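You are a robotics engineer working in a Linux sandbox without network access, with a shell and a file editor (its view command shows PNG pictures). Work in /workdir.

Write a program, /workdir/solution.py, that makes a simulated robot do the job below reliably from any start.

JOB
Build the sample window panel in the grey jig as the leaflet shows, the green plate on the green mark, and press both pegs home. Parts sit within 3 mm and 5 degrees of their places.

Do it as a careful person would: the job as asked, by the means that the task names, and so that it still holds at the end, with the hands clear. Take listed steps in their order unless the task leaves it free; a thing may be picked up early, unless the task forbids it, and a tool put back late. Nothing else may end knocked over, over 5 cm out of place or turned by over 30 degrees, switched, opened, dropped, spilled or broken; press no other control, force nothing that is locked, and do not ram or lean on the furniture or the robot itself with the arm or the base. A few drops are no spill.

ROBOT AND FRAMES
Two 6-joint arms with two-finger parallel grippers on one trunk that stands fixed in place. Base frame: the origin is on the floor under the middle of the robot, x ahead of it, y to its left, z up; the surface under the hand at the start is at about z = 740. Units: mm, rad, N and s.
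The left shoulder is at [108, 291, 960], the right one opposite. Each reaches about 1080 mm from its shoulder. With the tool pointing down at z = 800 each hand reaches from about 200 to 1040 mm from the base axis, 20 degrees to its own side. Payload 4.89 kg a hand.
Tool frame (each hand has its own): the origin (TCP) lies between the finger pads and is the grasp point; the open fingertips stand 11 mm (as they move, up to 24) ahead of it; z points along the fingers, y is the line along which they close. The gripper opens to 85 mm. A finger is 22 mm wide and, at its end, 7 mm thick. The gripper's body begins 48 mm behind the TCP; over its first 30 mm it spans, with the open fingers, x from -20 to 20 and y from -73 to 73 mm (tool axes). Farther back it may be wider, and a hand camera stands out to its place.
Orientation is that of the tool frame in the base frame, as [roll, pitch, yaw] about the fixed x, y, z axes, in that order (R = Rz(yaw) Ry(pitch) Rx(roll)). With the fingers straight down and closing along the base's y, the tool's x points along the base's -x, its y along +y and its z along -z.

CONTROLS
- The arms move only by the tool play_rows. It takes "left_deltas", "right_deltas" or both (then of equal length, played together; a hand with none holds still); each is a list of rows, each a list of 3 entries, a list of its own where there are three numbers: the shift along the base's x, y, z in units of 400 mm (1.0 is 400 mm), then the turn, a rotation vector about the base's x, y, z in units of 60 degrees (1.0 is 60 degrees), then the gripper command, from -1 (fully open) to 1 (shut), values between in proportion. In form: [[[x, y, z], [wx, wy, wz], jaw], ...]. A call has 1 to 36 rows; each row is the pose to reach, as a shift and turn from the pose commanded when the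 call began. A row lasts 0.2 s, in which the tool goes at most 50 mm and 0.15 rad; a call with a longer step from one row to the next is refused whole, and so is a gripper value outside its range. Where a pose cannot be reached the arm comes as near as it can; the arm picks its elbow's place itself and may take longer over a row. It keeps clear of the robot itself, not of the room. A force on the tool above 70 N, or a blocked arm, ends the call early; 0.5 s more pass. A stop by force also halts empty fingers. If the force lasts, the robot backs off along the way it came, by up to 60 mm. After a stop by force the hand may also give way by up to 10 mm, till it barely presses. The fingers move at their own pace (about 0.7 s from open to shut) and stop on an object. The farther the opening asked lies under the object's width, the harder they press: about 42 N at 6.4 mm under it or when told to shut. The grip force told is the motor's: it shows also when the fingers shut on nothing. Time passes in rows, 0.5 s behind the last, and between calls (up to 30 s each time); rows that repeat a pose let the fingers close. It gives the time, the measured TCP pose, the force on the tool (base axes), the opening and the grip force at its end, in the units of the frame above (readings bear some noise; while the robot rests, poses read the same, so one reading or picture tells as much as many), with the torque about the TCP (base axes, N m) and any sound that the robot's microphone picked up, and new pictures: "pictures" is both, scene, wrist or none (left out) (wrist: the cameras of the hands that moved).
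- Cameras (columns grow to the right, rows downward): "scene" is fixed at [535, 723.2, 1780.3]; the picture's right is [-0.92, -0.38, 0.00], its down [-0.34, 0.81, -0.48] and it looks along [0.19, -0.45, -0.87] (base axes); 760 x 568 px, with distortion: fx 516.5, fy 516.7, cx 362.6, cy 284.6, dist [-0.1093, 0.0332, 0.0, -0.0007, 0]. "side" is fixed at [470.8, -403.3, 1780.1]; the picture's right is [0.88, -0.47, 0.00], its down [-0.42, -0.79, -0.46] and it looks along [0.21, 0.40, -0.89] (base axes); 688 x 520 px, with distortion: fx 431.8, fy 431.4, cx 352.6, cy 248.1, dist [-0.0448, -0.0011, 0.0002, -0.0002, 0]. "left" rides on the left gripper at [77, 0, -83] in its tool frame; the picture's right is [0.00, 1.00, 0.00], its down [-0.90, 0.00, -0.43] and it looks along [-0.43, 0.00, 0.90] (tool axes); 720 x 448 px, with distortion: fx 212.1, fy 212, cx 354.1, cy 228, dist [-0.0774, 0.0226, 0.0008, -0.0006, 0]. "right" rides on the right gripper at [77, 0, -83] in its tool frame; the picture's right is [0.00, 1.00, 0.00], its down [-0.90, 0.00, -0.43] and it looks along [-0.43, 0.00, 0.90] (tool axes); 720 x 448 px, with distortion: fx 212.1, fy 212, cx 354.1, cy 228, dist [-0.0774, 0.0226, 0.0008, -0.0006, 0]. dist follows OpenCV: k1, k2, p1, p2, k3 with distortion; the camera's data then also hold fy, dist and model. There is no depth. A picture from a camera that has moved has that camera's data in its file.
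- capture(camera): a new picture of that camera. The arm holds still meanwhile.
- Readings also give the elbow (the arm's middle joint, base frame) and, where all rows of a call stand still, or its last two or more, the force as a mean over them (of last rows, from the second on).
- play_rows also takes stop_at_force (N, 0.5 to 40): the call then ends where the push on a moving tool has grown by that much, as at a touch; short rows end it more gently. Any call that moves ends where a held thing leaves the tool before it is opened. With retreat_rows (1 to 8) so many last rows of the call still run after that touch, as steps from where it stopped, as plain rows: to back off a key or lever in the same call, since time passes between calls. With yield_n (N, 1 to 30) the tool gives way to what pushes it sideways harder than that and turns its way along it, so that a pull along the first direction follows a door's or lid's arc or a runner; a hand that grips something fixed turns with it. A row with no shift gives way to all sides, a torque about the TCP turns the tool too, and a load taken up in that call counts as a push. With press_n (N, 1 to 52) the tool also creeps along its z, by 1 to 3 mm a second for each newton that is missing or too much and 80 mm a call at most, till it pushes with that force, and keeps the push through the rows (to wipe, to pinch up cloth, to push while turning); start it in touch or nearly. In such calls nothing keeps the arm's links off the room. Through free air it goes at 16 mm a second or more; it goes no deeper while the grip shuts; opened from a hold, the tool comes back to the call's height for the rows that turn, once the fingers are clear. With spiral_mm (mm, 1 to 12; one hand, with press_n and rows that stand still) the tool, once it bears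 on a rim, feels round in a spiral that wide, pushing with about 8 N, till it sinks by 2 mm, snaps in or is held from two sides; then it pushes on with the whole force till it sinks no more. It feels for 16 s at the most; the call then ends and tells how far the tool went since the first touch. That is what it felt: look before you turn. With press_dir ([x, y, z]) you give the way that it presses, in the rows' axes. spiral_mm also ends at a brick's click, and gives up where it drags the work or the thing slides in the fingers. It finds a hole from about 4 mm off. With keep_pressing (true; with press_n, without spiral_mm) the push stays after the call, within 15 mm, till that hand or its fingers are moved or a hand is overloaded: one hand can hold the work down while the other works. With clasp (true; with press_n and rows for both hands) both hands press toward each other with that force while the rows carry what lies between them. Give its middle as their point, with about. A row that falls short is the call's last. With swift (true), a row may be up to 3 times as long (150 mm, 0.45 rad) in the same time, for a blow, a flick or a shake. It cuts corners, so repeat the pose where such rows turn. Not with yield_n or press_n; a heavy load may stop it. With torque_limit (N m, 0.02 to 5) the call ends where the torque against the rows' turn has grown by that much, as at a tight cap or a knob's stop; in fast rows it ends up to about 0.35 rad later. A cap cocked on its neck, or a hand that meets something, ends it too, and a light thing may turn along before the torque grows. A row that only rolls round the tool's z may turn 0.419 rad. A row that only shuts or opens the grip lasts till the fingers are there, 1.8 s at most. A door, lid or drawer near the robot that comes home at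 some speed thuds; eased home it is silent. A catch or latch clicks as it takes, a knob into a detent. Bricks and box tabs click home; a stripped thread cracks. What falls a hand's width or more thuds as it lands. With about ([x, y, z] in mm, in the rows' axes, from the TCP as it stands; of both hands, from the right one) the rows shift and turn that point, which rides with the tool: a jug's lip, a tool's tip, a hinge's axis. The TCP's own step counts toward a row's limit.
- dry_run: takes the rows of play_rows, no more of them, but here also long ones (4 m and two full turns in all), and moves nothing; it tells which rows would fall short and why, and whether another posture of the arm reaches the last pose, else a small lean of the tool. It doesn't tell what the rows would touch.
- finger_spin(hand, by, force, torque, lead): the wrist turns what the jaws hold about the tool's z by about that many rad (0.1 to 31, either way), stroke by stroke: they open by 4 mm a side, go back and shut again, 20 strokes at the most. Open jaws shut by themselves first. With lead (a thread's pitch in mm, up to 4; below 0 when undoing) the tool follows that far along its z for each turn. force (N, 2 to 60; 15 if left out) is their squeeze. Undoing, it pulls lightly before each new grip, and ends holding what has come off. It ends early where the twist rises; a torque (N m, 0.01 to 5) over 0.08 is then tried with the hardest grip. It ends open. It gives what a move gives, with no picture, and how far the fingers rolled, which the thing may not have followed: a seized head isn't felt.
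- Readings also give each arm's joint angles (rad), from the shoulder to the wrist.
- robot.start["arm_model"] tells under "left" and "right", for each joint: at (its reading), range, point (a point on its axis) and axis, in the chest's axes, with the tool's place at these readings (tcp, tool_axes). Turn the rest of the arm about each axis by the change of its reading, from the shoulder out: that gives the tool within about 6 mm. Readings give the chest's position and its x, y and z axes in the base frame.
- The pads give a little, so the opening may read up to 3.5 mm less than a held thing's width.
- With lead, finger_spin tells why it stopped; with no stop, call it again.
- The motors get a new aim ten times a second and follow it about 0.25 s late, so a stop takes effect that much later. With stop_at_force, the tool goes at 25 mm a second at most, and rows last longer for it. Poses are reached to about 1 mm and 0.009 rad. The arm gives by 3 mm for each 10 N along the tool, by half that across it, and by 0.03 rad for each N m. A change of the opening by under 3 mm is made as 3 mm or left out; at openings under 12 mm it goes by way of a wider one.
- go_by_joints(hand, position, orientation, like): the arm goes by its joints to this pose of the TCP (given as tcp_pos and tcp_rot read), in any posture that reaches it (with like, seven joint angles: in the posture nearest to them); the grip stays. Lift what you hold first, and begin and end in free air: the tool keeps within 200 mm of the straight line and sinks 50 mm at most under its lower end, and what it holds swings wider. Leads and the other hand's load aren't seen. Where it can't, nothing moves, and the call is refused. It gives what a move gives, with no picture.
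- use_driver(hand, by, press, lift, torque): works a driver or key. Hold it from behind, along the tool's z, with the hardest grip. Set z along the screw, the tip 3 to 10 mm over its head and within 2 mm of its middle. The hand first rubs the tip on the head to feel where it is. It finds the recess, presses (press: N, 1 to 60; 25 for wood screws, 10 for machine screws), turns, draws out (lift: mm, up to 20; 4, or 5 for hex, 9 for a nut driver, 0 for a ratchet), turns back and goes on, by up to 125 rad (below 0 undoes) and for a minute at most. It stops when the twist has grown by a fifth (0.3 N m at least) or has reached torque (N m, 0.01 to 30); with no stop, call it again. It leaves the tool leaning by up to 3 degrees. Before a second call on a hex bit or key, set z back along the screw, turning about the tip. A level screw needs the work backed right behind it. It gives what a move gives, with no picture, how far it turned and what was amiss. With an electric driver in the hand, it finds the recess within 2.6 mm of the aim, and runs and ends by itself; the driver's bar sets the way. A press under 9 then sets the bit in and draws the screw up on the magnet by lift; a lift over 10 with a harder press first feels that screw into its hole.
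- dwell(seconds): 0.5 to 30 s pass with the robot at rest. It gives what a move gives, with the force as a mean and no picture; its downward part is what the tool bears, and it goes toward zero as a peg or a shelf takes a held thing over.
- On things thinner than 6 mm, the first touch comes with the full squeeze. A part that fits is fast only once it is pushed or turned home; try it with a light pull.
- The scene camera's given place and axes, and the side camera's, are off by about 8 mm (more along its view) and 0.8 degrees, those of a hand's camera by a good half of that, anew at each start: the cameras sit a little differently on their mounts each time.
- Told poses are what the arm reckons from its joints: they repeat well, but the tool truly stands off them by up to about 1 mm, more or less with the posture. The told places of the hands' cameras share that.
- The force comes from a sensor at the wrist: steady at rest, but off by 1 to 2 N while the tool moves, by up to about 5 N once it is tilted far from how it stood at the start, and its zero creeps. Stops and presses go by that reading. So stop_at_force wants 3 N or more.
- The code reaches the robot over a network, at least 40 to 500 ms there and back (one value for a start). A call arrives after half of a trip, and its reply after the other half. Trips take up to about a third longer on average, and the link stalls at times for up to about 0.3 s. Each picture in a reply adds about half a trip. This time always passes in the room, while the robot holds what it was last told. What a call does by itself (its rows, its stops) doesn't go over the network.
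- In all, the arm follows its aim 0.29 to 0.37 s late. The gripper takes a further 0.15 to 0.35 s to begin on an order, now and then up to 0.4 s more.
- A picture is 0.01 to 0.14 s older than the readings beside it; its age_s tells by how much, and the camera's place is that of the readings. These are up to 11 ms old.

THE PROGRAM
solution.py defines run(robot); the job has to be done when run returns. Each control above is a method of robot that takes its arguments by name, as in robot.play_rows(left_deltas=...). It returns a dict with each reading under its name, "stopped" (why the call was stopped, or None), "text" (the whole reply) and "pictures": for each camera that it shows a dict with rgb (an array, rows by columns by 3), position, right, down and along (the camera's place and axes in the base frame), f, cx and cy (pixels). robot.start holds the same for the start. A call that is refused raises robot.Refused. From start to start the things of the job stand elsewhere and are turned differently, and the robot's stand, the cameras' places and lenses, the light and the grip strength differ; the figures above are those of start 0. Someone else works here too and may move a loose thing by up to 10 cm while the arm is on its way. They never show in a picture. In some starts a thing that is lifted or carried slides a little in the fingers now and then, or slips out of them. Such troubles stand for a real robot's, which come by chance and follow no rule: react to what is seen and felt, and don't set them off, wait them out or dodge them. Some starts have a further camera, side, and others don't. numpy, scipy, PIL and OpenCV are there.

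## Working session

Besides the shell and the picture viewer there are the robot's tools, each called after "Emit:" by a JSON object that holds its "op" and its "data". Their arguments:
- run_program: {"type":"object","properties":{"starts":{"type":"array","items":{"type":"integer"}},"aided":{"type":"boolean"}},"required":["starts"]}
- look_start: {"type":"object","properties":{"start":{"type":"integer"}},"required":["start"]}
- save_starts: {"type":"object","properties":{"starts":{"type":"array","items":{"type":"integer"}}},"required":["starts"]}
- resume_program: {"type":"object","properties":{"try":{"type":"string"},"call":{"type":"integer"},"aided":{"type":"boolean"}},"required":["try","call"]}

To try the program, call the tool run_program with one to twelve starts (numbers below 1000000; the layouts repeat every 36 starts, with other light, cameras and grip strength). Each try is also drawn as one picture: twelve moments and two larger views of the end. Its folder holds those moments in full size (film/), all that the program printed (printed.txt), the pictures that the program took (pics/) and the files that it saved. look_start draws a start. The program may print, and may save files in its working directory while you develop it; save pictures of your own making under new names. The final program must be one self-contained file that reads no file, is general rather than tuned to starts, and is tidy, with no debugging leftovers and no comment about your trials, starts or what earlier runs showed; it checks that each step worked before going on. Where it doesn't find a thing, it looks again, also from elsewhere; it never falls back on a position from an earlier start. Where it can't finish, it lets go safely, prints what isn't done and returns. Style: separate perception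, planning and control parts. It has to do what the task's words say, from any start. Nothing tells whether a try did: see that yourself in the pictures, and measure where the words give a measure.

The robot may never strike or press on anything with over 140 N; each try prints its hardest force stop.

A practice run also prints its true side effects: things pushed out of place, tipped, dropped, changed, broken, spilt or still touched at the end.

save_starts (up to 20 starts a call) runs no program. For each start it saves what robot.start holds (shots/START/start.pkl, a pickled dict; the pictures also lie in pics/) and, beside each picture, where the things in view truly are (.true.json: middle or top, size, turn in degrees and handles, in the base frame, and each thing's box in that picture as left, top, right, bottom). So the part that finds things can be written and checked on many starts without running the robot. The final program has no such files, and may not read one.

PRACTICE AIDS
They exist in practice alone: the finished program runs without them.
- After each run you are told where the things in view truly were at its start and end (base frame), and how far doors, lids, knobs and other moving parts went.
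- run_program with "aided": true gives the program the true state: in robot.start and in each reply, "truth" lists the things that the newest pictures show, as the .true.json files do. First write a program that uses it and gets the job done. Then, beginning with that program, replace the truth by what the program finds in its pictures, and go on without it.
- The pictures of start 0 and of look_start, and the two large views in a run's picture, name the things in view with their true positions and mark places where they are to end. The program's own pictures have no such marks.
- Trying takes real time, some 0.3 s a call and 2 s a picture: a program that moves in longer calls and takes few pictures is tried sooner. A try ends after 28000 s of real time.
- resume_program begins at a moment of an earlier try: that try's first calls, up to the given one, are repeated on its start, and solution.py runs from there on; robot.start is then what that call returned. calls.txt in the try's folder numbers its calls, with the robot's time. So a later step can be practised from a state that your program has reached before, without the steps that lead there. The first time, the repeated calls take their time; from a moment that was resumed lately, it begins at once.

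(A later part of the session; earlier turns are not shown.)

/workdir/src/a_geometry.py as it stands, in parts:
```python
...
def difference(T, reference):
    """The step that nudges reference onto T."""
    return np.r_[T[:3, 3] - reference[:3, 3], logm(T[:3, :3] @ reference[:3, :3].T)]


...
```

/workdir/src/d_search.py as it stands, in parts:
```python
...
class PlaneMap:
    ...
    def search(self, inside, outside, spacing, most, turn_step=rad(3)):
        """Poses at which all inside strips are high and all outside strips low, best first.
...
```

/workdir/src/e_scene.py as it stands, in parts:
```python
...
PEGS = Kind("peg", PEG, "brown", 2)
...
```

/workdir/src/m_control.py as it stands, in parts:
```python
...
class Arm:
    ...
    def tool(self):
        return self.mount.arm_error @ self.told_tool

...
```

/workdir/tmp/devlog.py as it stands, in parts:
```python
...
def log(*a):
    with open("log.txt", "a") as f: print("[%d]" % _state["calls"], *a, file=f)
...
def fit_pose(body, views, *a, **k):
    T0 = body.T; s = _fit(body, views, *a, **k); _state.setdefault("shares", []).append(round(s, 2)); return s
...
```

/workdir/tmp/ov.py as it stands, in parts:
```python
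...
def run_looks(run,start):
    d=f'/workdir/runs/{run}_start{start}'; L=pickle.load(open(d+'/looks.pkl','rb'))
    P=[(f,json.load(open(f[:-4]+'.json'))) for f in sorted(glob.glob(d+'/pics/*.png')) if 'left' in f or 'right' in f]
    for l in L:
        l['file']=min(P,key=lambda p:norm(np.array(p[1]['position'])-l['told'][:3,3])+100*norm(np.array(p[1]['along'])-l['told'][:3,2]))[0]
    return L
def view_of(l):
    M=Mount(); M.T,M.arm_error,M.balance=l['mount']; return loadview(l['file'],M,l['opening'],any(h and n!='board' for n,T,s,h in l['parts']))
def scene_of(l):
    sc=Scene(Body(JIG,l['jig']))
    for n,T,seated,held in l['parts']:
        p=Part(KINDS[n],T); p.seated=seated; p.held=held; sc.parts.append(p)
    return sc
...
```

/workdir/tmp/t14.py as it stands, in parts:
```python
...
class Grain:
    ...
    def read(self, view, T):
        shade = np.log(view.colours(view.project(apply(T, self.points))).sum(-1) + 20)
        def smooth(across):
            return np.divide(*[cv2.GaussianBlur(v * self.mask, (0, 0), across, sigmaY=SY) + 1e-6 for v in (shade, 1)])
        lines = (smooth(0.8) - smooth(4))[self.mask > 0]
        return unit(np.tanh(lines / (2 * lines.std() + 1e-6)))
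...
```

View /workdir/runs/019_start0/film.png

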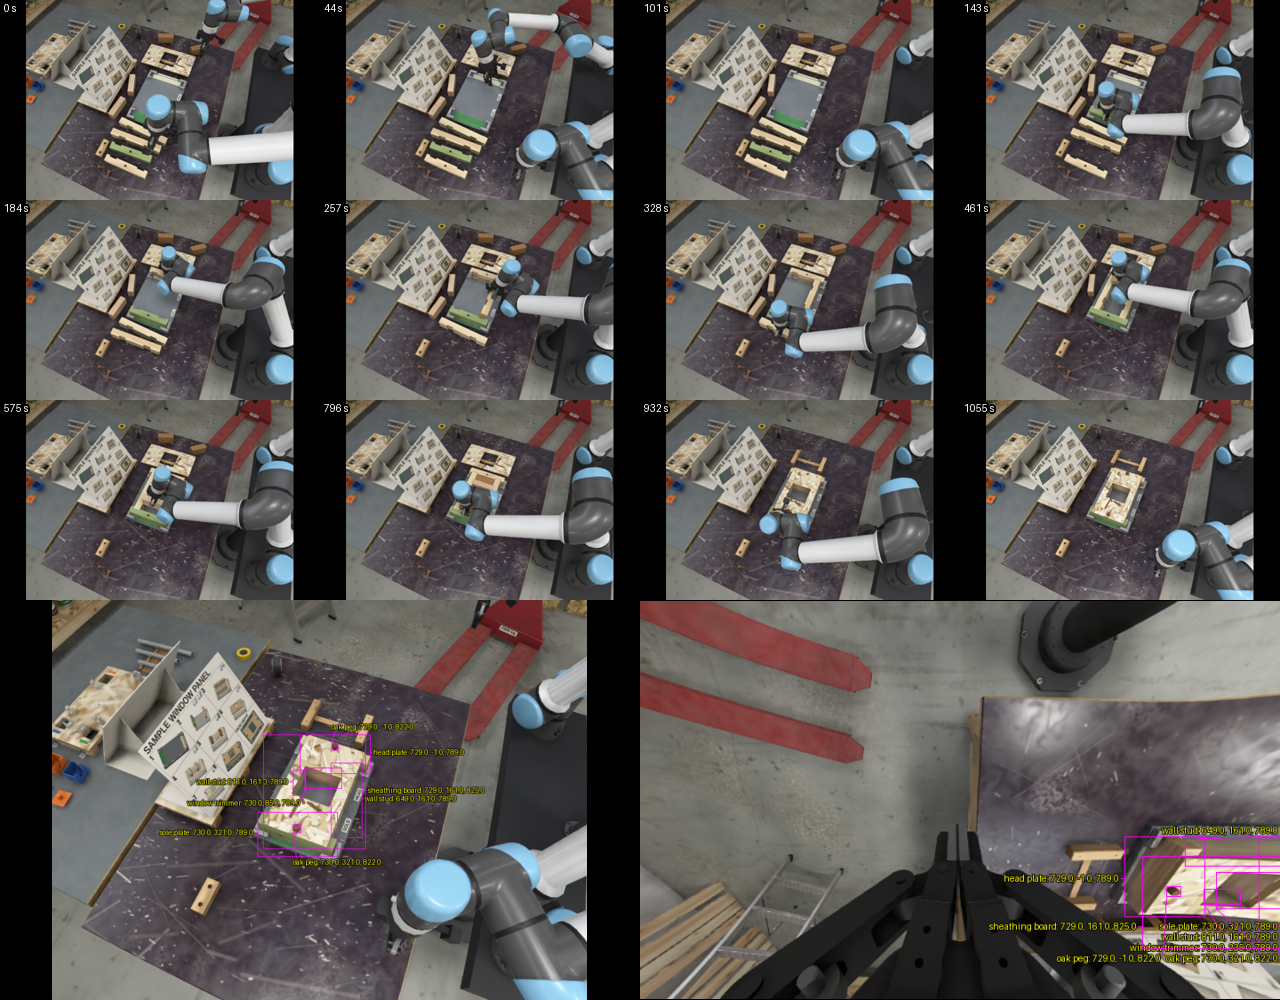

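```bash
cd /workdir; for s in 0 4 26 8; do echo == $s; grep -E "move|TROUBLE|SNAG|STOP|CHANGED|righted|seated at|peg|spiral|block h|pressed" runs/019_start$s/log.txt | grep -v refit | cut -c1-150 > tmp/l$s.txt; wc -l tmp/l$s.txt; done; cat tmp/l0.txt
```

```text
== 0
47 tmp/l0.txt
== 4
44 tmp/l4.txt
== 26
59 tmp/l26.txt
== 8
39 tmp/l8.txt
[34] jig [731.47, 160.12, 758.66, -0.0, -0.0, 0.02] [('boar', [777.0, -170.0], 0), ('stud', [744.0, 479.0], 1), ('stud', [729.0, 411.0], -4), ('sole',
[37] move sole plate L c0.0 (s0 p0 r0 d28) [740.68, 550.38, 772.16, 0.0, 0.0, -177.12]
[54]       righted -1.0 -0.9 0.0 off(part axes) [-0.6 -0.7  8.4] mrad [ 1.6 -0.  -0.8] F [-0.2 -1.  -0.4]
[61]    seated at True [0.41, 160.59, 31.37, -0.01, 0.33, 180.0] [ 0.2 -0.4 -0.7  0.2 -0.4  0.4]
[64] move head plate L c0.0 (s0 p0 r0 d28) [733.19, 628.57, 772.16, 0.0, 0.0, 179.89]
[73]       watch [1.59, 1.51, 1.51, 1.51, 1.51, 1.42] x,z,mrad [-1.3 -0.1  1. ] CHANGED
[83]       righted 0.1 -0.9 -0.5 off(part axes) [-0.7  0.5  8.3] mrad [-5.6  1.1  1.2] F [1.1 0.8 0.1]
[86]       watch [1.77, 1.5, 1.52, 1.54, 1.31, 1.19] x,z,mrad [  0.1   0.3 -16. ] CHANGED
[90]    seated at True [-0.37, -161.24, 31.09, -0.01, -0.46, -0.04] [-0.6 -0.3  0.4 -0.6 -0.2 -1.2]
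[92] move stud L c0.0 (s0 p0 r0 d28) [744.82, 478.78, 772.16, 0.0, 0.0, 1.43]
[119]       righted 3.0 3.7 1.0 off(part axes) [-1.5 -1.9 58.4] mrad [ 1.6 12.   0.4] F [1.4 0.5 3.7]
[133]    seated at True [-80.28, 0.16, 30.31, 0.0, -0.48, -90.06] [ 0.9  0.7 -0.1  0.5  0.7 -2.2]
[135] move stud L c0.0 (s0 p0 r0 d28) [730.36, 411.82, 772.16, 0.0, 0.0, -3.82]
[159]       righted 0.7 5.1 1.2 off(part axes) [-1.4  1.7 57.8] mrad [0.6 3.  2.1] F [ 1.3 -1.1  0.8]
[173]    seated at True [81.3, -0.38, 30.51, 0.0, -0.26, 90.0] [-0.  -0.2 -0.4  0.6 -0.2 -1.6]
[175] move trimmer L c0.0 (s0 p0 r0 d28) [940.53, 326.59, 772.16, 0.0, 0.0, 83.2]
[194]       righted -0.0 -2.2 1.2 off(part axes) [-1.3  1.6 57.4] mrad [-3.6 -1.   4. ] F [ 1.3 -0.5  0.7]
[208]    seated at True [0.47, -74.17, 30.34, -0.0, -0.04, -0.05] [-0.   1.1 -1.1 -0.   0.8 -1.2]
[210] move trimmer L c1.3 (s0 p-8 r0 d28) [932.32, 137.35, 772.16, 0.0, 0.0, 109.66]
[230]       righted 1.0 -0.4 1.2 off(part axes) [ 1.1 -1.4 57.7] mrad [ 3.6 -3.   1.3] F [-1.  -0.   0.9]
[236]       watch [1.79, 1.73, 1.52, 1.4, 1.57, 1.42] x,z,mrad [-1.4  0.6 -6. ] CHANGED
[244]    seated at True [0.56, 76.17, 30.11, 0.0, 0.23, 179.95] [-0.1  1.2 -1.6 -0.1  1.4 -1.2]
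[247] move insulation block R c0.0 (s0 p0 r0 d11) [603.67, -356.36, 771.16, 0.0, 0.0, 42.22]
[255]       watch [1.5, 1.44, 1.27, 1.42, 1.4, 1.08] x,z,mrad [ -0.9   2.2 -16. ] CHANGED
[269]       righted 0.2 2.4 1.5 off(part axes) [ 1.  -1.9 58. ] mrad [ 3.6 -0.8  4.8] F [-0.5  1.2  2.6]
[285]    pressed off [-0.4  0.3 -0.8] [-3.3  1.8 14.7] elbow: [-37.1, -331.0, 1363.9] | left joints allow a turn about the tool's z of: [2.793, -3.142
[286]    block height -0.8
[289] move insulation block R* c0.0 (s0 p0 r0 d28) [879.57, -381.07, 771.16, 0.0, 0.0, 21.25]
[303] move insulation block L c0.0 (s0 p0 r0 d11) [495.46, 40.57, 771.16, 0.0, 0.0, 60.54]
[324]       righted 0.9 1.7 1.5 off(part axes) [ 0.1  1.7 56.9] mrad [1.6 0.  0.2] F [1.1 0.4 1.1]
[339]    pressed off [-0.1  0.3 -0.8] [-3.7  0.5 14.8] -37.1, -330.9, 1364.0] | left joints allow a turn about the tool's z of: [2.793, -3.142] | ches
[340]    block height -0.8
[345] move board R c0.0 (s0 p0 r0 d8) [776.81, -169.46, 777.16, 0.0, 0.0, 0.04]
[353]       watch [1.92, 1.81, 1.8, 1.36, 1.79, 1.3] x,z,mrad [-2.  -0.1 -2. ] CHANGED
[358]    seated at True [-1.73, 0.95, 67.71, 0.01, -0.17, -90.39] [-0.   0.1  0.7 -0.9  0.1 -0.2]
[371] move peg L c0.0 (s-7 p52 r0 d11) [811.91, 699.13, 749.56, 0.0, 10.0, 95.25]
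[381]       peg False off [-0.3  0.1 14.7] [-0.7 -0.1  1.7]
[385] move peg L* c0.1 (s-13 p10 r-0 d20) [864.45, 681.17, 749.56, -0.0, 10.0, -160.39]
[400] move peg L c1.5 (s-8 p45 r-0 d12) [495.31, 275.74, 749.56, 0.0, 10.0, 171.79]
[409]       peg True off [ 0.5 -0.2 18.3] [ 0.6 -0.6 -1.4]
[410]       spiral off [-1.3  1.8 10. ] [  7.4 -13.1   6.7] time_s: 1012.3 | left_tcp_pos: [713.6, 9.4, 856.4] | left_tcp_rot: [-3.126, 0.806, 2.695] 
[416]    pressed off [ 0.7 -0.4  0. ] [-8.6  2.  43.5] 2, 1363.9] | left joints allow a turn about the tool's z of: [2.793, -3.142] | chest position: 
[417]    pressed off [ 0.7 -0.4 -0.1] [-8.2  2.  43.8] -39.0, -330.2, 1363.9] | left joints allow a turn about the tool's z of: [2.793, -3.142] | ches
[418]    peg height -0.1
[423]    pressed off [ 0.8 -0.2  0. ] [-9.  -7.3 45.1] , 1249.9] | right joints allow a turn about the tool's z of: [3.142, -2.793] | chest position: 
[424]    pressed off [ 0.8 -0.2  0. ] [-9.1 -7.4 44.9] 44.1, -296.0, 1250.9] | right joints allow a turn about the tool's z of: [3.142, -2.793] | ches
[425]    peg height 0.0
```

```bash
cd /workdir; grep -vE "pressed|^\[34\]" tmp/l26.txt | cut -c1-135 | grep -vE "seated at True|righted"; for s in 4 8; do grep -E "TROUBLE|SNAG|STOP|CHANGED" tmp/l$s.txt; tail -14 runs/019_start$s/log.txt | cut -c1-160; done
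```

```text
[37] move sole plate L c0.0 (s0 p0 r0 d28) [520.79, 547.36, 771.2, 0.0, 0.0, 174.87]
[45]       watch [1.88, 1.79, 1.76, 1.77, 1.74, 1.77] x,z,mrad [-0.   0.4 21. ] CHANGED
[66] move head plate L c0.0 (s0 p0 r0 d28) [561.93, 655.82, 771.2, 0.0, 0.0, -175.74]
[93] move stud L c0.0 (s0 p0 r0 d28) [659.19, 480.84, 771.2, 0.0, 0.0, 0.28]
[115] SNAG the stud met no wall
[117]       watch [1.97, 1.86, 1.55, 1.38, 1.86, 1.42] x,z,mrad [-0.2  0.5 18. ] CHANGED
[136]       watch [1.79, 1.53, 1.8, 1.51, 1.82, 1.48] x,z,mrad [ -0.9   0.2 -37. ] CHANGED
[136] SNAG the stud has caught
[138]       watch [1.96, 1.85, 1.82, 1.75, 1.75, 1.73] x,z,mrad [  0.5  -0.2 -16. ] CHANGED
[152] SNAG the stud met no wall
[153] TROUBLE the stud does not go in as it is held
[162] move stud L c0.0 (s0 p0 r0 d28) [393.61, 157.76, 771.2, 0.0, 0.0, 89.7]
[183] SNAG the stud met no wall
[215] move stud L c0.0 (s0 p0 r0 d28) [609.51, 414.02, 771.2, 0.0, 0.0, -1.4]
[250] move trimmer L c0.0 (s0 p0 r0 d28) [900.05, 471.48, 771.2, 0.0, 0.0, 2.75]
[274]       watch [1.87, 1.74, 1.79, 1.81, 1.47, 1.67] x,z,mrad [-0.2 -1.8  6. ] CHANGED
[278]       watch [2.03, 1.97, 1.97, 1.92, 1.83, 1.94] x,z,mrad [-0.   1.6 -9. ] CHANGED
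[284] move trimmer L c0.0 (s0 p0 r0 d28) [839.71, 55.29, 771.2, 0.0, 0.0, 87.74]
[312]       watch [1.62, 1.54, 1.48, 1.52, 1.45, 1.53] x,z,mrad [ -0.2   0.1 -13. ] CHANGED
[319] move insulation block R c0.0 (s0 p0 r0 d11) [668.01, -355.12, 770.2, 0.0, 0.0, 119.68]
[327]       watch [1.81, 1.4, 1.05, 0.81, 1.13, 1.39] x,z,mrad [ 1.3 -0.1 -3. ] CHANGED
[356]    block height 0.1
[359] move insulation block R c1.3 (s-18 p0 r0 d11) [488.11, -388.51, 770.2, 0.0, 0.0, 136.2]
[367]       watch [1.5, 1.42, 1.42, 1.32, 1.42, 1.39] x,z,mrad [-1.6  0.1  4. ] CHANGED
[389]       watch [1.39, 1.43, 1.5, 1.31, 1.38, 1.18] x,z,mrad [ -0.9   1.5 -57. ] CHANGED
[397]    block height -0.1
[402] move board R c0.0 (s0 p0 r0 d8) [674.74, -171.01, 776.2, 0.0, 0.0, -0.02]
[410]       watch [1.21, 1.18, 1.02, 1.07, 1.18, 1.24] x,z,mrad [-0.1  3.3 13. ] CHANGED
[428] move peg L c0.0 (s-7 p52 r0 d11) [705.48, 546.89, 748.6, 0.0, 10.0, 49.39]
[438]       peg True off [-0.3 -0.4 17.4] [ 0.4 -0.5 -1.1]
[439] STOP stopped in row 3 (left hand): it sank and bears again, or is held from two sides; the commanded pose is now the measured one
[439]       spiral off [ 0.8  0.1 10.6] [ 0.5 -0.7 -0.2] time_s: 987.6 | left_tcp_pos: [637.8, 332.9, 857.5] | left_tcp_rot: [3.13, -0.
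[445] move peg L c2.8 (s-8 p38 r0 d14) [873.52, 650.17, 748.6, 0.0, 10.0, -92.81]
[454]       peg True off [-0.1  0.2 16. ] [0.3 0.4 0.8]
[462]    peg height 0.6
[469]    peg height -0.1
[97]       watch [1.29, 1.35, 1.39, 1.21, 1.25, 1.27] x,z,mrad [  1.7  -2.2 -11. ] CHANGED
[116]       watch [1.21, 1.12, 0.97, 1.11, 1.14, 1.15] x,z,mrad [-0.4  2.3 47. ] CHANGED
[116] SNAG the stud has caught
[118]       watch [1.58, 1.32, 1.18, 1.21, 1.03, 1.15] x,z,mrad [-0.3  2.1 29. ] CHANGED
[139]       watch [1.42, 1.2, 1.05, 1.19, 1.09, 1.03] x,z,mrad [-0.7  1.8 33. ] CHANGED
[139] SNAG the stud has caught
[141]       watch [1.84, 1.45, 1.5, 1.74, 1.78, 1.72] x,z,mrad [-0.4 -5.5 14. ] CHANGED
[158]       watch [1.32, 1.23, 1.31, 0.94, 1.06, 1.24] x,z,mrad [ -0.7   2.1 -25. ] CHANGED
[161]       watch [1.62, 1.54, 1.51, 1.02, 1.09, 1.48] x,z,mrad [ 0.3 -2.5 -0. ] CHANGED
[299]       watch [1.71, 1.63, 1.33, 1.66, 1.08, 1.63] x,z,mrad [ -0.6   1.5 -12. ] CHANGED
[339]       watch [1.83, 1.64, 1.42, 1.31, 1.44, 1.04] x,z,mrad [-1.5  1.1 -6. ] CHANGED
[363]       watch [1.2, 0.97, 1.06, 1.01, 1.02, 1.1] x,z,mrad [ 1.3  2.1 -2. ] CHANGED
[368] TROUBLE the board is not home
[353]     refit_seated trimmer True [0.96] [-0.3 -1.6 -0.4] [ 0.1 -1.2  2.1]
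[353]    inspected trimmer True [0.1, -76.46, 29.95, 0.01, -0.23, 0.08]
[353]     refit_seated trimmer True [0.93] [-0.1 -0.2 -0.2] [-0.   0.3 -2.1]
[353]    inspected trimmer True [0.47, 74.45, 30.76, -0.0, -0.34, -0.07]
[355]     refit board True [1.0] [-0.4 -0.1  0. ] [ 0.   0.  -1.9]
[355] move board R c0.0 (s0 p0 r0 d8) [725.94, -269.44, 776.84, 0.0, 0.0, 0.05]
[357]     refit board True [0.93] [-0.2  0.1  0. ] [ 0.   0.  -0.1]
[359]    gripped 38.0 25.9 [-0.2 -0.2  0.2]
[363]       watch [1.2, 0.97, 1.06, 1.01, 1.02, 1.1] x,z,mrad [ 1.3  2.1 -2. ] CHANGED
[363]       hold change [ 1.3 -0.   2.1  0.  -1.6 -0. ]
[365]    down off(part axes) [-0.1  0.7 -1. ] mrad [10.6  0.4  3.1] [-0.6 -0.4  2.8]
[368]     refit_seated board True [0.98] [1.7 1.  0.4] [-0.7 -4.8  0.2]
[368]    seated at True [-1.29, 0.6, 67.91, -0.04, -0.27, 89.8] [-1.   1.7  1.2 -1.   1.7 -0.3]
[368] TROUBLE the board is not home
[39] TROUBLE the sole plate is not where it was
[90] SNAG the sole plate met no wall
[92]       watch [1.29, 1.05, 1.43, 1.02, 0.89, 1.31] x,z,mrad [11.1 -1.8 55. ] CHANGED
[134]       watch [1.9, 1.77, 1.84, 1.65, 1.64, 1.46] x,z,mrad [  0.2  -1.4 -12. ] CHANGED
[138]       watch [1.9, 1.48, 1.18, 1.11, 1.11, 1.05] x,z,mrad [ 0.1  1.7 -6. ] CHANGED
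[172] SNAG the stud met no wall
[262]       watch [1.7, 1.39, 1.42, 1.72, 1.02, 1.31] x,z,mrad [-1.5 -0.  -1. ] CHANGED
[296]       watch [1.49, 1.47, 1.44, 1.38, 1.09, 1.04] x,z,mrad [ -0.6   1.5 -14. ] CHANGED
[359] TROUBLE the board is not home
[344]     refit_seated trimmer True [1.0] [-0.3  0.6 -0.9] [ 0.   6.3 -4.1]
[344]    inspected trimmer True [0.37, -75.6, 29.97, -0.0, 0.39, -179.78]
[344]     refit_seated sole plate True [0.95] [ 0.3 -1.4 -0.2] [ 3.5 -9.   3.6]
[344]    inspected sole plate True [0.06, 161.85, 30.9, 0.2, -0.12, -179.83]
[346]     refit board True [1.0] [-0.3  0.5  0. ] [0.  0.  0.8]
[346] move board R c0.0 (s0 p0 r0 d8) [675.46, -269.57, 776.72, 0.0, 0.0, 0.04]
[348]     refit board True [0.98] [0.2 0.1 0. ] [ 0.   0.  -0.3]
[350]    gripped 38.0 42.9 [0.3 0.4 0. ]
[354]       watch [1.44, 1.22, 1.03, 1.36, 1.08, 0.95] x,z,mrad [-0.4 -0.2  2. ] kept
[354]       hold change [-0.  0. -0.  0.  0. -0.]
[356]    down off(part axes) [1.  0.3 0.3] mrad [ 3.6  1.  -4.8] [-0.9 -0.2  0.3]
[359]     refit_seated board True [0.97] [1.5 1.6 0.5] [ 0.3 -2.1 -4.7]
[359]    seated at True [-1.27, 1.83, 68.03, 0.02, -0.12, 89.81] [-0.8  1.5  0.9 -2.3  1.5  0.2]
[359] TROUBLE the board is not home
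```

```bash
cd /workdir; awk -F'[][]' '$2>=86 && $2<=200' runs/019_start26/log.txt | grep -v "hold change" | sed 's/off(part axes)//; s/  */ /g' | cut -c1-130
```

```text
[86] lowered 3 False [1.5 0.3 3.9] mrad [6.6 0. 0.9] F [-0.8 3.8 1.1]
[87] watch [1.52, 1.47, 1.45, 1.45, 1.44, 1.44] x,z,mrad [ 0.2 0.6 -10. ] kept
[88] down [ 1.5 0.3 -0. ] mrad [-0.4 0. 0.9] [-1. -0.2 0.1]
[91] refit_seated head plate True [0.93] [-0.4 -0.4 0.8] [ 0. -1.3 -0.8]
[91] seated at True [-0.35, -161.37, 32.31, 0.0, -0.07, -0.05] [-0.4 -0.5 0.9 -0.4 -0.3 0.7]
[93] refit stud True [0.99, 0.79] [1.9 1.2 0. ] [ 0. 0. -0.6]
[93] move stud L c0.0 (s0 p0 r0 d28) [659.19, 480.84, 771.2, 0.0, 0.0, 0.28]
[95] refit stud True [0.97, 0.64] [-0.9 0.1 0. ] [ 0. 0. -0.2]
[97] gripped 38.0 33.7 [-0.9 0. -0.2]
[101] watch [1.89, 1.81, 1.67, 1.77, 1.69, 1.82] x,z,mrad [-0.2 0.1 -7. ] kept
[105] slide 1.2 [-1.7 -5.6 66.1] mrad [244.5 -31.2 1.4] F [ 0.5 -0.1 -0. ]
[106] slide 2.4 [-3.6 -5.4 66.4] mrad [244.5 -32.9 3.7] F [ 1.5 -0.1 0.2]
[107] slide 3.6 [-4.2 -5.6 66.6] mrad [245.5 -31.4 -0.5] F [ 1.7 -0.1 0.4]
[108] slide 4.8 [-5.9 -5.3 66.2] mrad [245.5 -31.4 -0.5] F [2.1 0.2 0.6]
[110] slide 1.2 [-1.5 -4.6 61. ] mrad [246.6 -2.1 -0.1] F [-0.5 -0.1 0.1]
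[111] slide 2.4 [-0.4 -4.9 61. ] mrad [246.6 -0.1 -0.4] F [-1.4 -0.2 0.4]
[112] slide 3.6 [ 0.6 -5. 61.3] mrad [246.6 -2.1 -0.1] F [-1.8 0.2 0.4]
[113] slide 4.8 [ 1.3 -4.5 60.5] mrad [246.6 -2.3 -2.1] F [-0.9 0. 0.4]
[114] slide 6.0 [ 2.5 -4.9 60.7] mrad [246.6 -2.1 -0.1] F [-1.4 0.3 0.7]
[115] slide 7.2 [ 4.1 -4.7 61.3] mrad [246.6 -2.3 -2.1] F [-1.1 -0.7 0.6]
[115] SNAG the stud met no wall
[117] watch [1.97, 1.86, 1.55, 1.38, 1.86, 1.42] x,z,mrad [-0.2 0.5 18. ] CHANGED
[121] slide 1.2 [ 2.5 -5.3 65.3] mrad [244.6 40.7 -1.9] F [-1.5 0.2 -0.3]
[122] slide 2.4 [ 3.9 -5.5 65.8] mrad [244.6 40.7 -1.9] F [-1.3 0.2 -0.2]
[123] slide 3.6 [ 5.3 -5.6 66. ] mrad [244.6 40.7 -1.9] F [-1.6 0.2 -0.6]
[124] slide 4.8 [ 5.7 -5.5 66.1] mrad [244.6 41.8 -1.1] F [-3.8 0.1 0.7]
[126] slide 1.2 [ 0.8 -4.7 59.5] mrad [247.5 0.6 0. ] F [-0.5 0.3 -0.6]
[127] slide 2.4 [-0.5 -4.7 59.6] mrad [247.5 0.6 0. ] F [-0.7 0.1 -0.9]
[128] slide 3.6 [-1.3 -5.1 59.3] mrad [247.5 -1.2 2.3] F [ 0.1 0.3 -0.5]
[129] slide 4.8 [-2.6 -4.6 59.7] mrad [247.5 -1.2 2.3] F [ 0.5 0.4 -0.9]
[130] slide 6.0 [-3.1 -4.9 60. ] mrad [247.5 -1.4 0.3] F [ 1.7 0.6 -0.2]
[131] slide 7.2 [-4.6 -5.2 59.6] mrad [246.5 -3.7 -1.5] F [ 1.8 1. -0.6]
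[132] slide 1.2 [-1.3 -6.3 60. ] mrad [252.5 0.3 -1.9] F [-1.3 3.5 -0.2]
[133] righted 1.8 5.8 -1.9 [-1.3 0.7 56.1] mrad [-1.6 -2.8 -2.9] F [-1.1 -0.5 1.8]
[135] lowered 49.0 False [-1.8 2.5 48.9] mrad [ 1.6 -0.8 -0.8] F [-0.9 -1.4 0.5]
[136] watch [1.79, 1.53, 1.8, 1.51, 1.82, 1.48] x,z,mrad [ -0.9 0.2 -37. ] CHANGED
[136] SNAG the stud has caught
[138] watch [1.96, 1.85, 1.82, 1.75, 1.75, 1.73] x,z,mrad [ 0.5 -0.2 -16. ] CHANGED
[142] slide 1.2 [-1.8 -5.5 66.3] mrad [243.6 -30.3 -0.1] F [ 0.2 -0.1 -0.4]
[143] slide 2.4 [-3. -5.1 66.4] mrad [243.6 -30.1 0.9] F [ 1.7 -0.1 0.2]
[144] slide 3.6 [-3.4 -5.3 66.6] mrad [243.6 -30.3 -0.1] F [ 1.8 -0.1 0.2]
[145] slide 4.8 [-5.3 -5.3 66.3] mrad [243.6 -30.3 -0.1] F [ 2.3 -0.4 0.1]
[147] slide 1.2 [-1.7 -4.6 61.7] mrad [244.5 0.8 -1.9] F [ 0.8 -0.3 -0.6]
[148] slide 2.4 [-0.3 -4.9 62.1] mrad [244.4 2.9 -1.2] F [-0.6 -1. -0.1]
[149] slide 3.6 [ 0.4 -4.1 62. ] mrad [244.4 2.9 -1.2] F [-0.3 -0.3 -0.5]
[150] slide 4.8 [ 1.4 -4.7 62.4] mrad [244.4 2.8 -2.2] F [-1.7 -0.6 0.2]
[151] slide 6.0 [ 2.5 -4.8 61.6] mrad [244.4 2.9 -1.2] F [-1.4 -0.6 0.2]
[152] slide 7.2 [ 3.8 -5. 62.1] mrad [244.4 2.9 -1.2] F [-1.5 -0.1 0.2]
[152] SNAG the stud met no wall
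[153] TROUBLE the stud does not go in as it is held
[158] set down [-0.4 0. -0.3] mrad [ 3.6 -3.9 -2.8] [ 0. -0.1 -0.2]
[162] refit stud True [0.94, 0.74] [-1.1 0.9 0. ] [ 0. -0. -4.7]
[162] move stud L c0.0 (s0 p0 r0 d28) [393.61, 157.76, 771.2, 0.0, 0.0, 89.7]
[164] refit stud True [0.98, 0.72] [-0.4 -0. 0. ] [0. 0. 0.2]
[166] gripped 38.0 33.6 [-0.2 -0.4 0.9]
[170] watch [1.88, 1.8, 1.75, 1.71, 1.81, 1.53] x,z,mrad [-0.2 0.2 3. ] kept
[174] slide 1.2 [ 2.6 5.6 66. ] mrad [-244.5 37.2 1.3] F [-0.4 0.1 0.1]
[175] slide 2.4 [ 3.5 4.9 65.9] mrad [-244.5 37.2 1.3] F [-1.4 0.3 0.3]
[176] slide 3.6 [ 4.3 5.4 66.3] mrad [-245.5 37.3 0.3] F [-1.9 0. 0.4]
[178] slide 1.2 [ 1. 4.3 60.9] mrad [-244.6 2.4 -3. ] F [-0.1 0.7 -0.1]
[179] slide 2.4 [-0.3 4.4 61. ] mrad [-244.6 2.4 -3. ] F [1.1 0.4 0.9]
[180] slide 3.6 [-1.1 4.8 61.4] mrad [-244.6 2.4 -3. ] F [1.1 0.4 0.4]
[181] slide 4.8 [-2.4 4.5 60.8] mrad [-244.6 0.1 -1.3] F [1.7 0.2 0.9]
[182] slide 6.0 [-3.9 4.8 61. ] mrad [-244.6 2.1 -1. ] F [1.6 0.4 0.9]
[183] slide 7.2 [-4.4 4.5 61.3] mrad [-242.6 2.6 -5. ] F [1.3 0.8 0.9]
[183] SNAG the stud met no wall
[185] watch [1.9, 1.8, 1.76, 1.62, 1.74, 1.77] x,z,mrad [-0.6 -0.8 -8. ] kept
[189] slide 1.2 [-2.3 4.8 66. ] mrad [-244.5 -39.3 -1. ] F [ 1.6 -0.1 0.8]
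[190] slide 2.4 [-3.2 5.2 65.1] mrad [-244.5 -40.3 -1.2] F [ 1.6 -0.1 0.6]
[191] slide 3.6 [-4.3 5.5 65.6] mrad [-244.5 -40.3 -1.2] F [ 2.1 -0.2 1. ]
[193] slide 1.2 [-0.3 4.5 59.2] mrad [-242.6 -2.2 1.5] F [ 0.8 0.3 -0.1]
[194] slide 2.4 [ 0.8 4.7 59.3] mrad [-244.6 -2.1 0.5] F [-0.7 -0.5 0.2]
[195] slide 3.6 [ 1.5 4.5 59.5] mrad [-244.6 -0.2 1.7] F [-0.6 -0.4 -0. ]
[196] slide 4.8 [ 2.8 4.3 59.6] mrad [-242.6 -0.5 3.7] F [-1.5 0.4 0.1]
[197] slide 6.0 [ 3.3 4.7 59.9] mrad [-244.6 -0.2 1.7] F [-1.8 -0.4 0.1]
[198] slide 1.2 [ 1.1 6.1 59.6] mrad [-249.6 -1.8 -1.5] F [ 0.8 -2.9 -0.3]
[199] righted 1.9 4.6 -1.4 [ 0.7 -0.4 55.9] mrad [ 1.6 -2. -3.3] F [-0.5 -0.7 -0. ]
```

```bash
cd /workdir; awk -F'[][]' '$2>=92 && $2<=170' runs/019_start4/log.txt | grep -v "hold change" | grep -v slide | sed 's/off(part axes)//; s/  */ /g' | cut -c1-130; cd tmp; python3 ov.py 019 4 93 97 116 118 139 141
```

```text
[93] gripped 38.0 25.9 [-0.4 -0.1 -0.9]
[97] watch [1.29, 1.35, 1.39, 1.21, 1.25, 1.27] x,z,mrad [ 1.7 -2.2 -11. ] CHANGED
[113] righted 3.3 2.8 1.1 [-1.1 -2.2 58.3] mrad [3.6 4. 0.1] F [3.2 0.9 1.1]
[115] lowered 49.0 False [-1.3 -0.8 49.2] mrad [-0.6 -0. -0.9] F [ 2.1 -0.5 -1.2]
[116] watch [1.21, 1.12, 0.97, 1.11, 1.14, 1.15] x,z,mrad [-0.4 2.3 47. ] CHANGED
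[116] SNAG the stud has caught
[118] watch [1.58, 1.32, 1.18, 1.21, 1.03, 1.15] x,z,mrad [-0.3 2.1 29. ] CHANGED
[136] righted 2.6 4.3 2.8 [ 0.2 -3.4 55.8] mrad [5.6 3.4 3.5] F [ 0.9 -0.4 -1. ]
[138] lowered 49.0 False [ 0.1 -2. 49.1] mrad [ 1.6 4.4 -0.8] F [ 0.1 0.1 -1.3]
[139] watch [1.42, 1.2, 1.05, 1.19, 1.09, 1.03] x,z,mrad [-0.7 1.8 33. ] CHANGED
[139] SNAG the stud has caught
[141] watch [1.84, 1.45, 1.5, 1.74, 1.78, 1.72] x,z,mrad [-0.4 -5.5 14. ] CHANGED
[155] righted 1.5 1.0 0.9 [-1.4 -2.2 58.8] mrad [ 3.6 3.1 -0.5] F [ 0.6 -0.3 -0.8]
[157] lowered 49.0 False [-1.4 -0.6 49.2] mrad [ 0.6 2.1 -0.8] F [ 0.7 -0.3 -0.8]
[158] watch [1.32, 1.23, 1.31, 0.94, 1.06, 1.24] x,z,mrad [ -0.7 2.1 -25. ] CHANGED
[160] lowered 27.0 False [-0.2 -0.1 27.8] mrad [ 1.6 -2.6 1.3] F [ 4. -0.5 -0.1]
[161] watch [1.62, 1.54, 1.51, 1.02, 1.09, 1.48] x,z,mrad [ 0.3 -2.5 -0. ] CHANGED
[164] lowered 3 False [-0.7 -0.2 3.2] mrad [ 1.6 -0.9 1.3] F [ 0.2 -0.8 0.1]
[165] watch [1.66, 1.46, 1.47, 1.43, 1.41, 1.38] x,z,mrad [-0.2 0.2 -2. ] kept
[166] down [-0.7 0.1 2.4] mrad [ 3.6 0.1 -0.6] [ 0.2 -0.2 -0.6]
[169] refit_seated stud True [0.97] [0.2 1.3 0. ] [ -0.1 -15.1 1. ]
[169] seated at True [-79.53, -0.16, 31.51, -0.0, -0.86, -90.05] [ 1.4 0.3 1.9 1.2 0.3 -1.9]
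```

View /workdir/tmp/a.png

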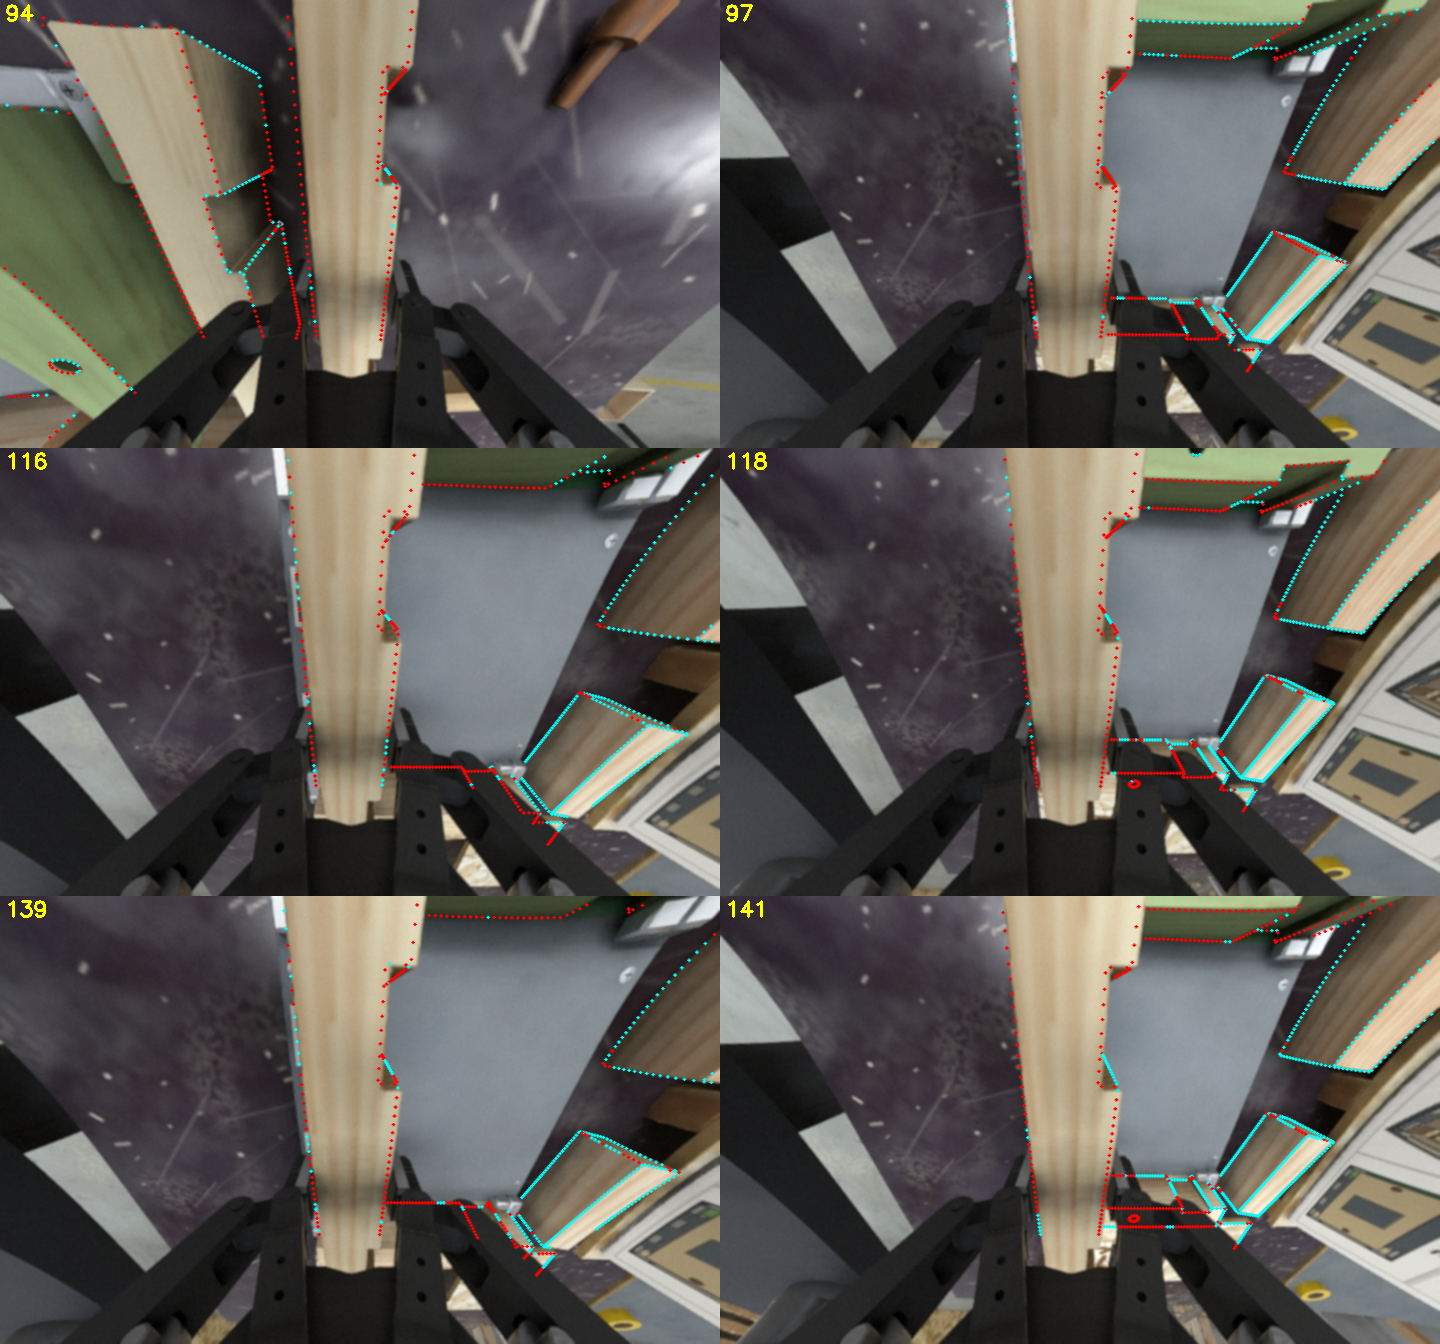

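```bash
cd /workdir/tmp; cat > t17.py <<'E'
__name__='x'; exec(open('ov.py').read())
import re
def test(run,start):
    G=None; LOG=open(f'../runs/{run}_start{start}/log.txt').read().split('\n')
    downs=[(int(re.match(r'\[(\d+)',l)[1]),re.search(r'\[([^\]]*)\] mrad',l[5:])[1]) for l in LOG if '   down off' in l and 'mrad' in l]
    for l in run_looks(run,start):
        sc=scene_of(l); p=[p for p in sc.parts if p.held]
        if not p: G=None; continue
        p=p[0]; v=view_of(l); tool=v.mount.arm_error@v.told_tool
        if p.kind is PEGS or G: continue
        G=1; T0=p.T; s=fit_pose(p,[v],[3,3,2,.003,.02,.02],(10,6,4,3,2,2),tags=('top','hole'))
        d=difference(p.T,T0); R=T0[:3,:3]; sg=np.sign(R[:,1]@tool[:3,1])
        dn=[x for c,x in downs if c>l['call']][:1]
        print(start,l['side'][0],l['call'],p.kind.name[:6],'%.2f'%s,'seen',(d[:3]@R).round(1),(d[3:]@R*1e3).round(0),'tool y %+.1f x %+.1f'%((d[:3]@R)[1]*sg,(d[:3]@R)[0]*np.sign(R[:,0]@tool[:3,0])),'| down',dn)
for s in sys.argv[2:]: test(sys.argv[1],s)
E
python3 t17.py 019 4 0 26 8 | sed 's/  */ /g'
```

```text
4 l 42 sole p 0.94 seen [-0.3 -1.9 -1.1] [-0. -8. 2.] tool y +1.9 x -0.3 | down ['-0.1 1.6 0.1']
4 l 68 head p 0.96 seen [-0. 1.9 -0.6] [-0. 2. 2.] tool y +1.9 x +0.0 | down ['-0.3 -1.5 0.1']
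4 l 94 stud 0.94 seen [ 0.5 2. -1. ] [-0. 2. 3.] tool y +2.0 x -0.5 | down ['-0.7 0.1 2.4']
4 l 176 stud 0.92 seen [-0.3 1.7 -0.8] [0. 3. 4.] tool y +1.7 x +0.3 | down ['-0.4 0.6 0.1']
4 r 212 trimme 0.91 seen [ 0.6 1. -0.4] [-0. -9. 1.] tool y +1.0 x -0.6 | down ['-0.1 0.7 -0.1']
4 l 247 trimme 0.92 seen [-0.5 0.6 -0.4] [-0. 4. -1.] tool y +0.6 x +0.5 | down [' 0.1 -1.7 -0.1']
4 r 281 insula 0.97 seen [-0.2 -0.2 -0. ] [-0. -2. -3.] tool y -0.2 x +0.2 | down ['-0.1 -0.3 16. ']
4 r 319 insula 0.97 seen [0. 1.3 0.2] [-0. -1. 2.] tool y +1.3 x -0.0 | down [' 0.9 0.9 15.4']
4 r 360 board 0.91 seen [ 0.2 -0. 0.6] [-2. -1. -3.] tool y -0.0 x -0.2 | down ['-0.1 0.7 -1. ']
0 l 42 sole p 0.94 seen [-0.2 -0.3 -0.7] [-0. -6. 2.] tool y +0.3 x -0.2 | down ['-0.6 0.2 -0.1']
0 l 69 head p 0.92 seen [-0.2 0.2 -1.1] [-0. 9. -3.] tool y +0.2 x +0.2 | down ['-0.2 -0.6 0.2']
0 l 97 stud 0.92 seen [-0.3 1. -0.9] [0. 5. 4.] tool y +1.0 x +0.3 | down ['-0.2 0. -0. ']
0 l 140 stud 0.93 seen [ 0.2 0.7 -0.5] [0. 0. 2.] tool y +0.7 x -0.2 | down ['-0.3 -0.1 -0.1']
0 l 180 trimme 0.84 seen [-0.5 -0.3 -0.6] [0. 6. 1.] tool y -0.3 x +0.5 | down ['-1.1 0.3 0.1']
0 l 215 trimme 0.94 seen [ 0.4 -1.1 -0.3] [-0. -2. 2.] tool y +1.1 x +0.4 | down [' 0.4 -0.8 -0.3']
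0 r 252 insula 0.94 seen [-0.2 0.5 -0. ] [-0. -2. -3.] tool y +0.5 x +0.2 | down [' 0.9 -0.6 16.1']
0 l 308 insula 0.97 seen [ 0.2 0.1 -0.2] [-0. -1. 2.] tool y +0.1 x -0.2 | down ['-0.2 0.9 15.6']
0 r 350 board 0.90 seen [ 0.2 -0.1 0.4] [-2. 1. -1.] tool y -0.1 x -0.2 | down ['-0.1 -0.4 0.8']
26 l 42 sole p 0.92 seen [-0.1 0.3 -0.7] [-0. -1. -0.] tool y -0.3 x -0.1 | down [' 1.1 -0.5 -0.5']
26 l 71 head p 0.88 seen [-0.3 0.7 -0.6] [-0. 2. -2.] tool y +0.7 x +0.3 | down [' 1.5 0.3 -0. ']
26 l 98 stud 0.93 seen [-0.5 -0.6 -1.2] [0. 7. 0.] tool y -0.6 x +0.5 | down [' 0.2 -2.4 0. ']
26 l 167 stud 0.88 seen [-0.9 0.7 -0.6] [-0. 4. -3.] tool y +0.7 x +0.9 | down [' 0.2 -2.4 0. ']
26 l 220 stud 0.92 seen [-0.5 0.1 -1.1] [0. 5. 1.] tool y +0.1 x +0.5 | down ['-1.9 2.2 0.3']
26 l 255 trimme 0.89 seen [-0.5 -0.4 -0.6] [ 0. -1. -1.] tool y -0.4 x +0.5 | down ['-0.7 -0.1 -0.1']
26 l 289 trimme 0.87 seen [-1.9 0.8 -1.1] [-0. 4. -4.] tool y +0.8 x +1.9 | down [' 0.3 -0.5 -0.3']
26 r 324 insula 0.94 seen [ 0.4 -2.1 -0.1] [ 0. -2. -1.] tool y -2.1 x -0.4 | down [' 1.4 -0.6 15.6']
26 r 364 insula 1.00 seen [-0.3 -2.1 -0.2] [ 0. -1. 1.] tool y -2.1 x +0.3 | down [' 2.4 -2. 15.5']
26 r 407 board 0.92 seen [-0.3 0.6 1.2] [-2. -0. -1.] tool y +0.6 x +0.3 | down ['-0.6 0.4 -2.1']
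8 l 51 head p 0.96 seen [-0.3 1.4 -0.7] [-0. 1. -0.] tool y +1.4 x +0.3 | down [' 0.1 -1.2 -0.1']
8 l 78 sole p 0.71 seen [-0.3 -1. -1.4] [-0. -9. 4.] tool y +1.0 x -0.3 | down ['-0.3 1. 1.5']
8 l 114 stud 0.96 seen [-0.5 1. -0.9] [0. 3. 1.] tool y +1.0 x +0.5 | down [' 1.7 -0.9 -0.1']
8 l 153 stud 0.91 seen [-0.3 1.2 -1. ] [0. 3. 2.] tool y +1.2 x +0.3 | down [' 0.6 0. -0.2']
8 l 210 trimme 0.92 seen [-0.1 0.1 -0.6] [-0. 2. 1.] tool y +0.1 x +0.1 | down [' 0.2 -0.6 -0.1']
8 r 244 trimme 0.86 seen [0.2 1.2 0.1] [-0. -8. -0.] tool y +1.2 x -0.2 | down ['-1. -0.5 -0.3']
8 r 277 insula 0.87 seen [-0.2 0.8 -0.3] [-0. -2. 4.] tool y +0.8 x +0.2 | down [' 1.6 0.2 15.4']
8 r 312 insula 0.97 seen [-0.2 0.7 -0.2] [-0. 0. 0.] tool y -0.7 x -0.2 | down ['-0.3 -0.2 15.8']
8 r 351 board 0.91 seen [0.2 0.2 0.1] [-2. 0. -3.] tool y +0.2 x -0.2 | down ['1. 0.3 0.3']
```

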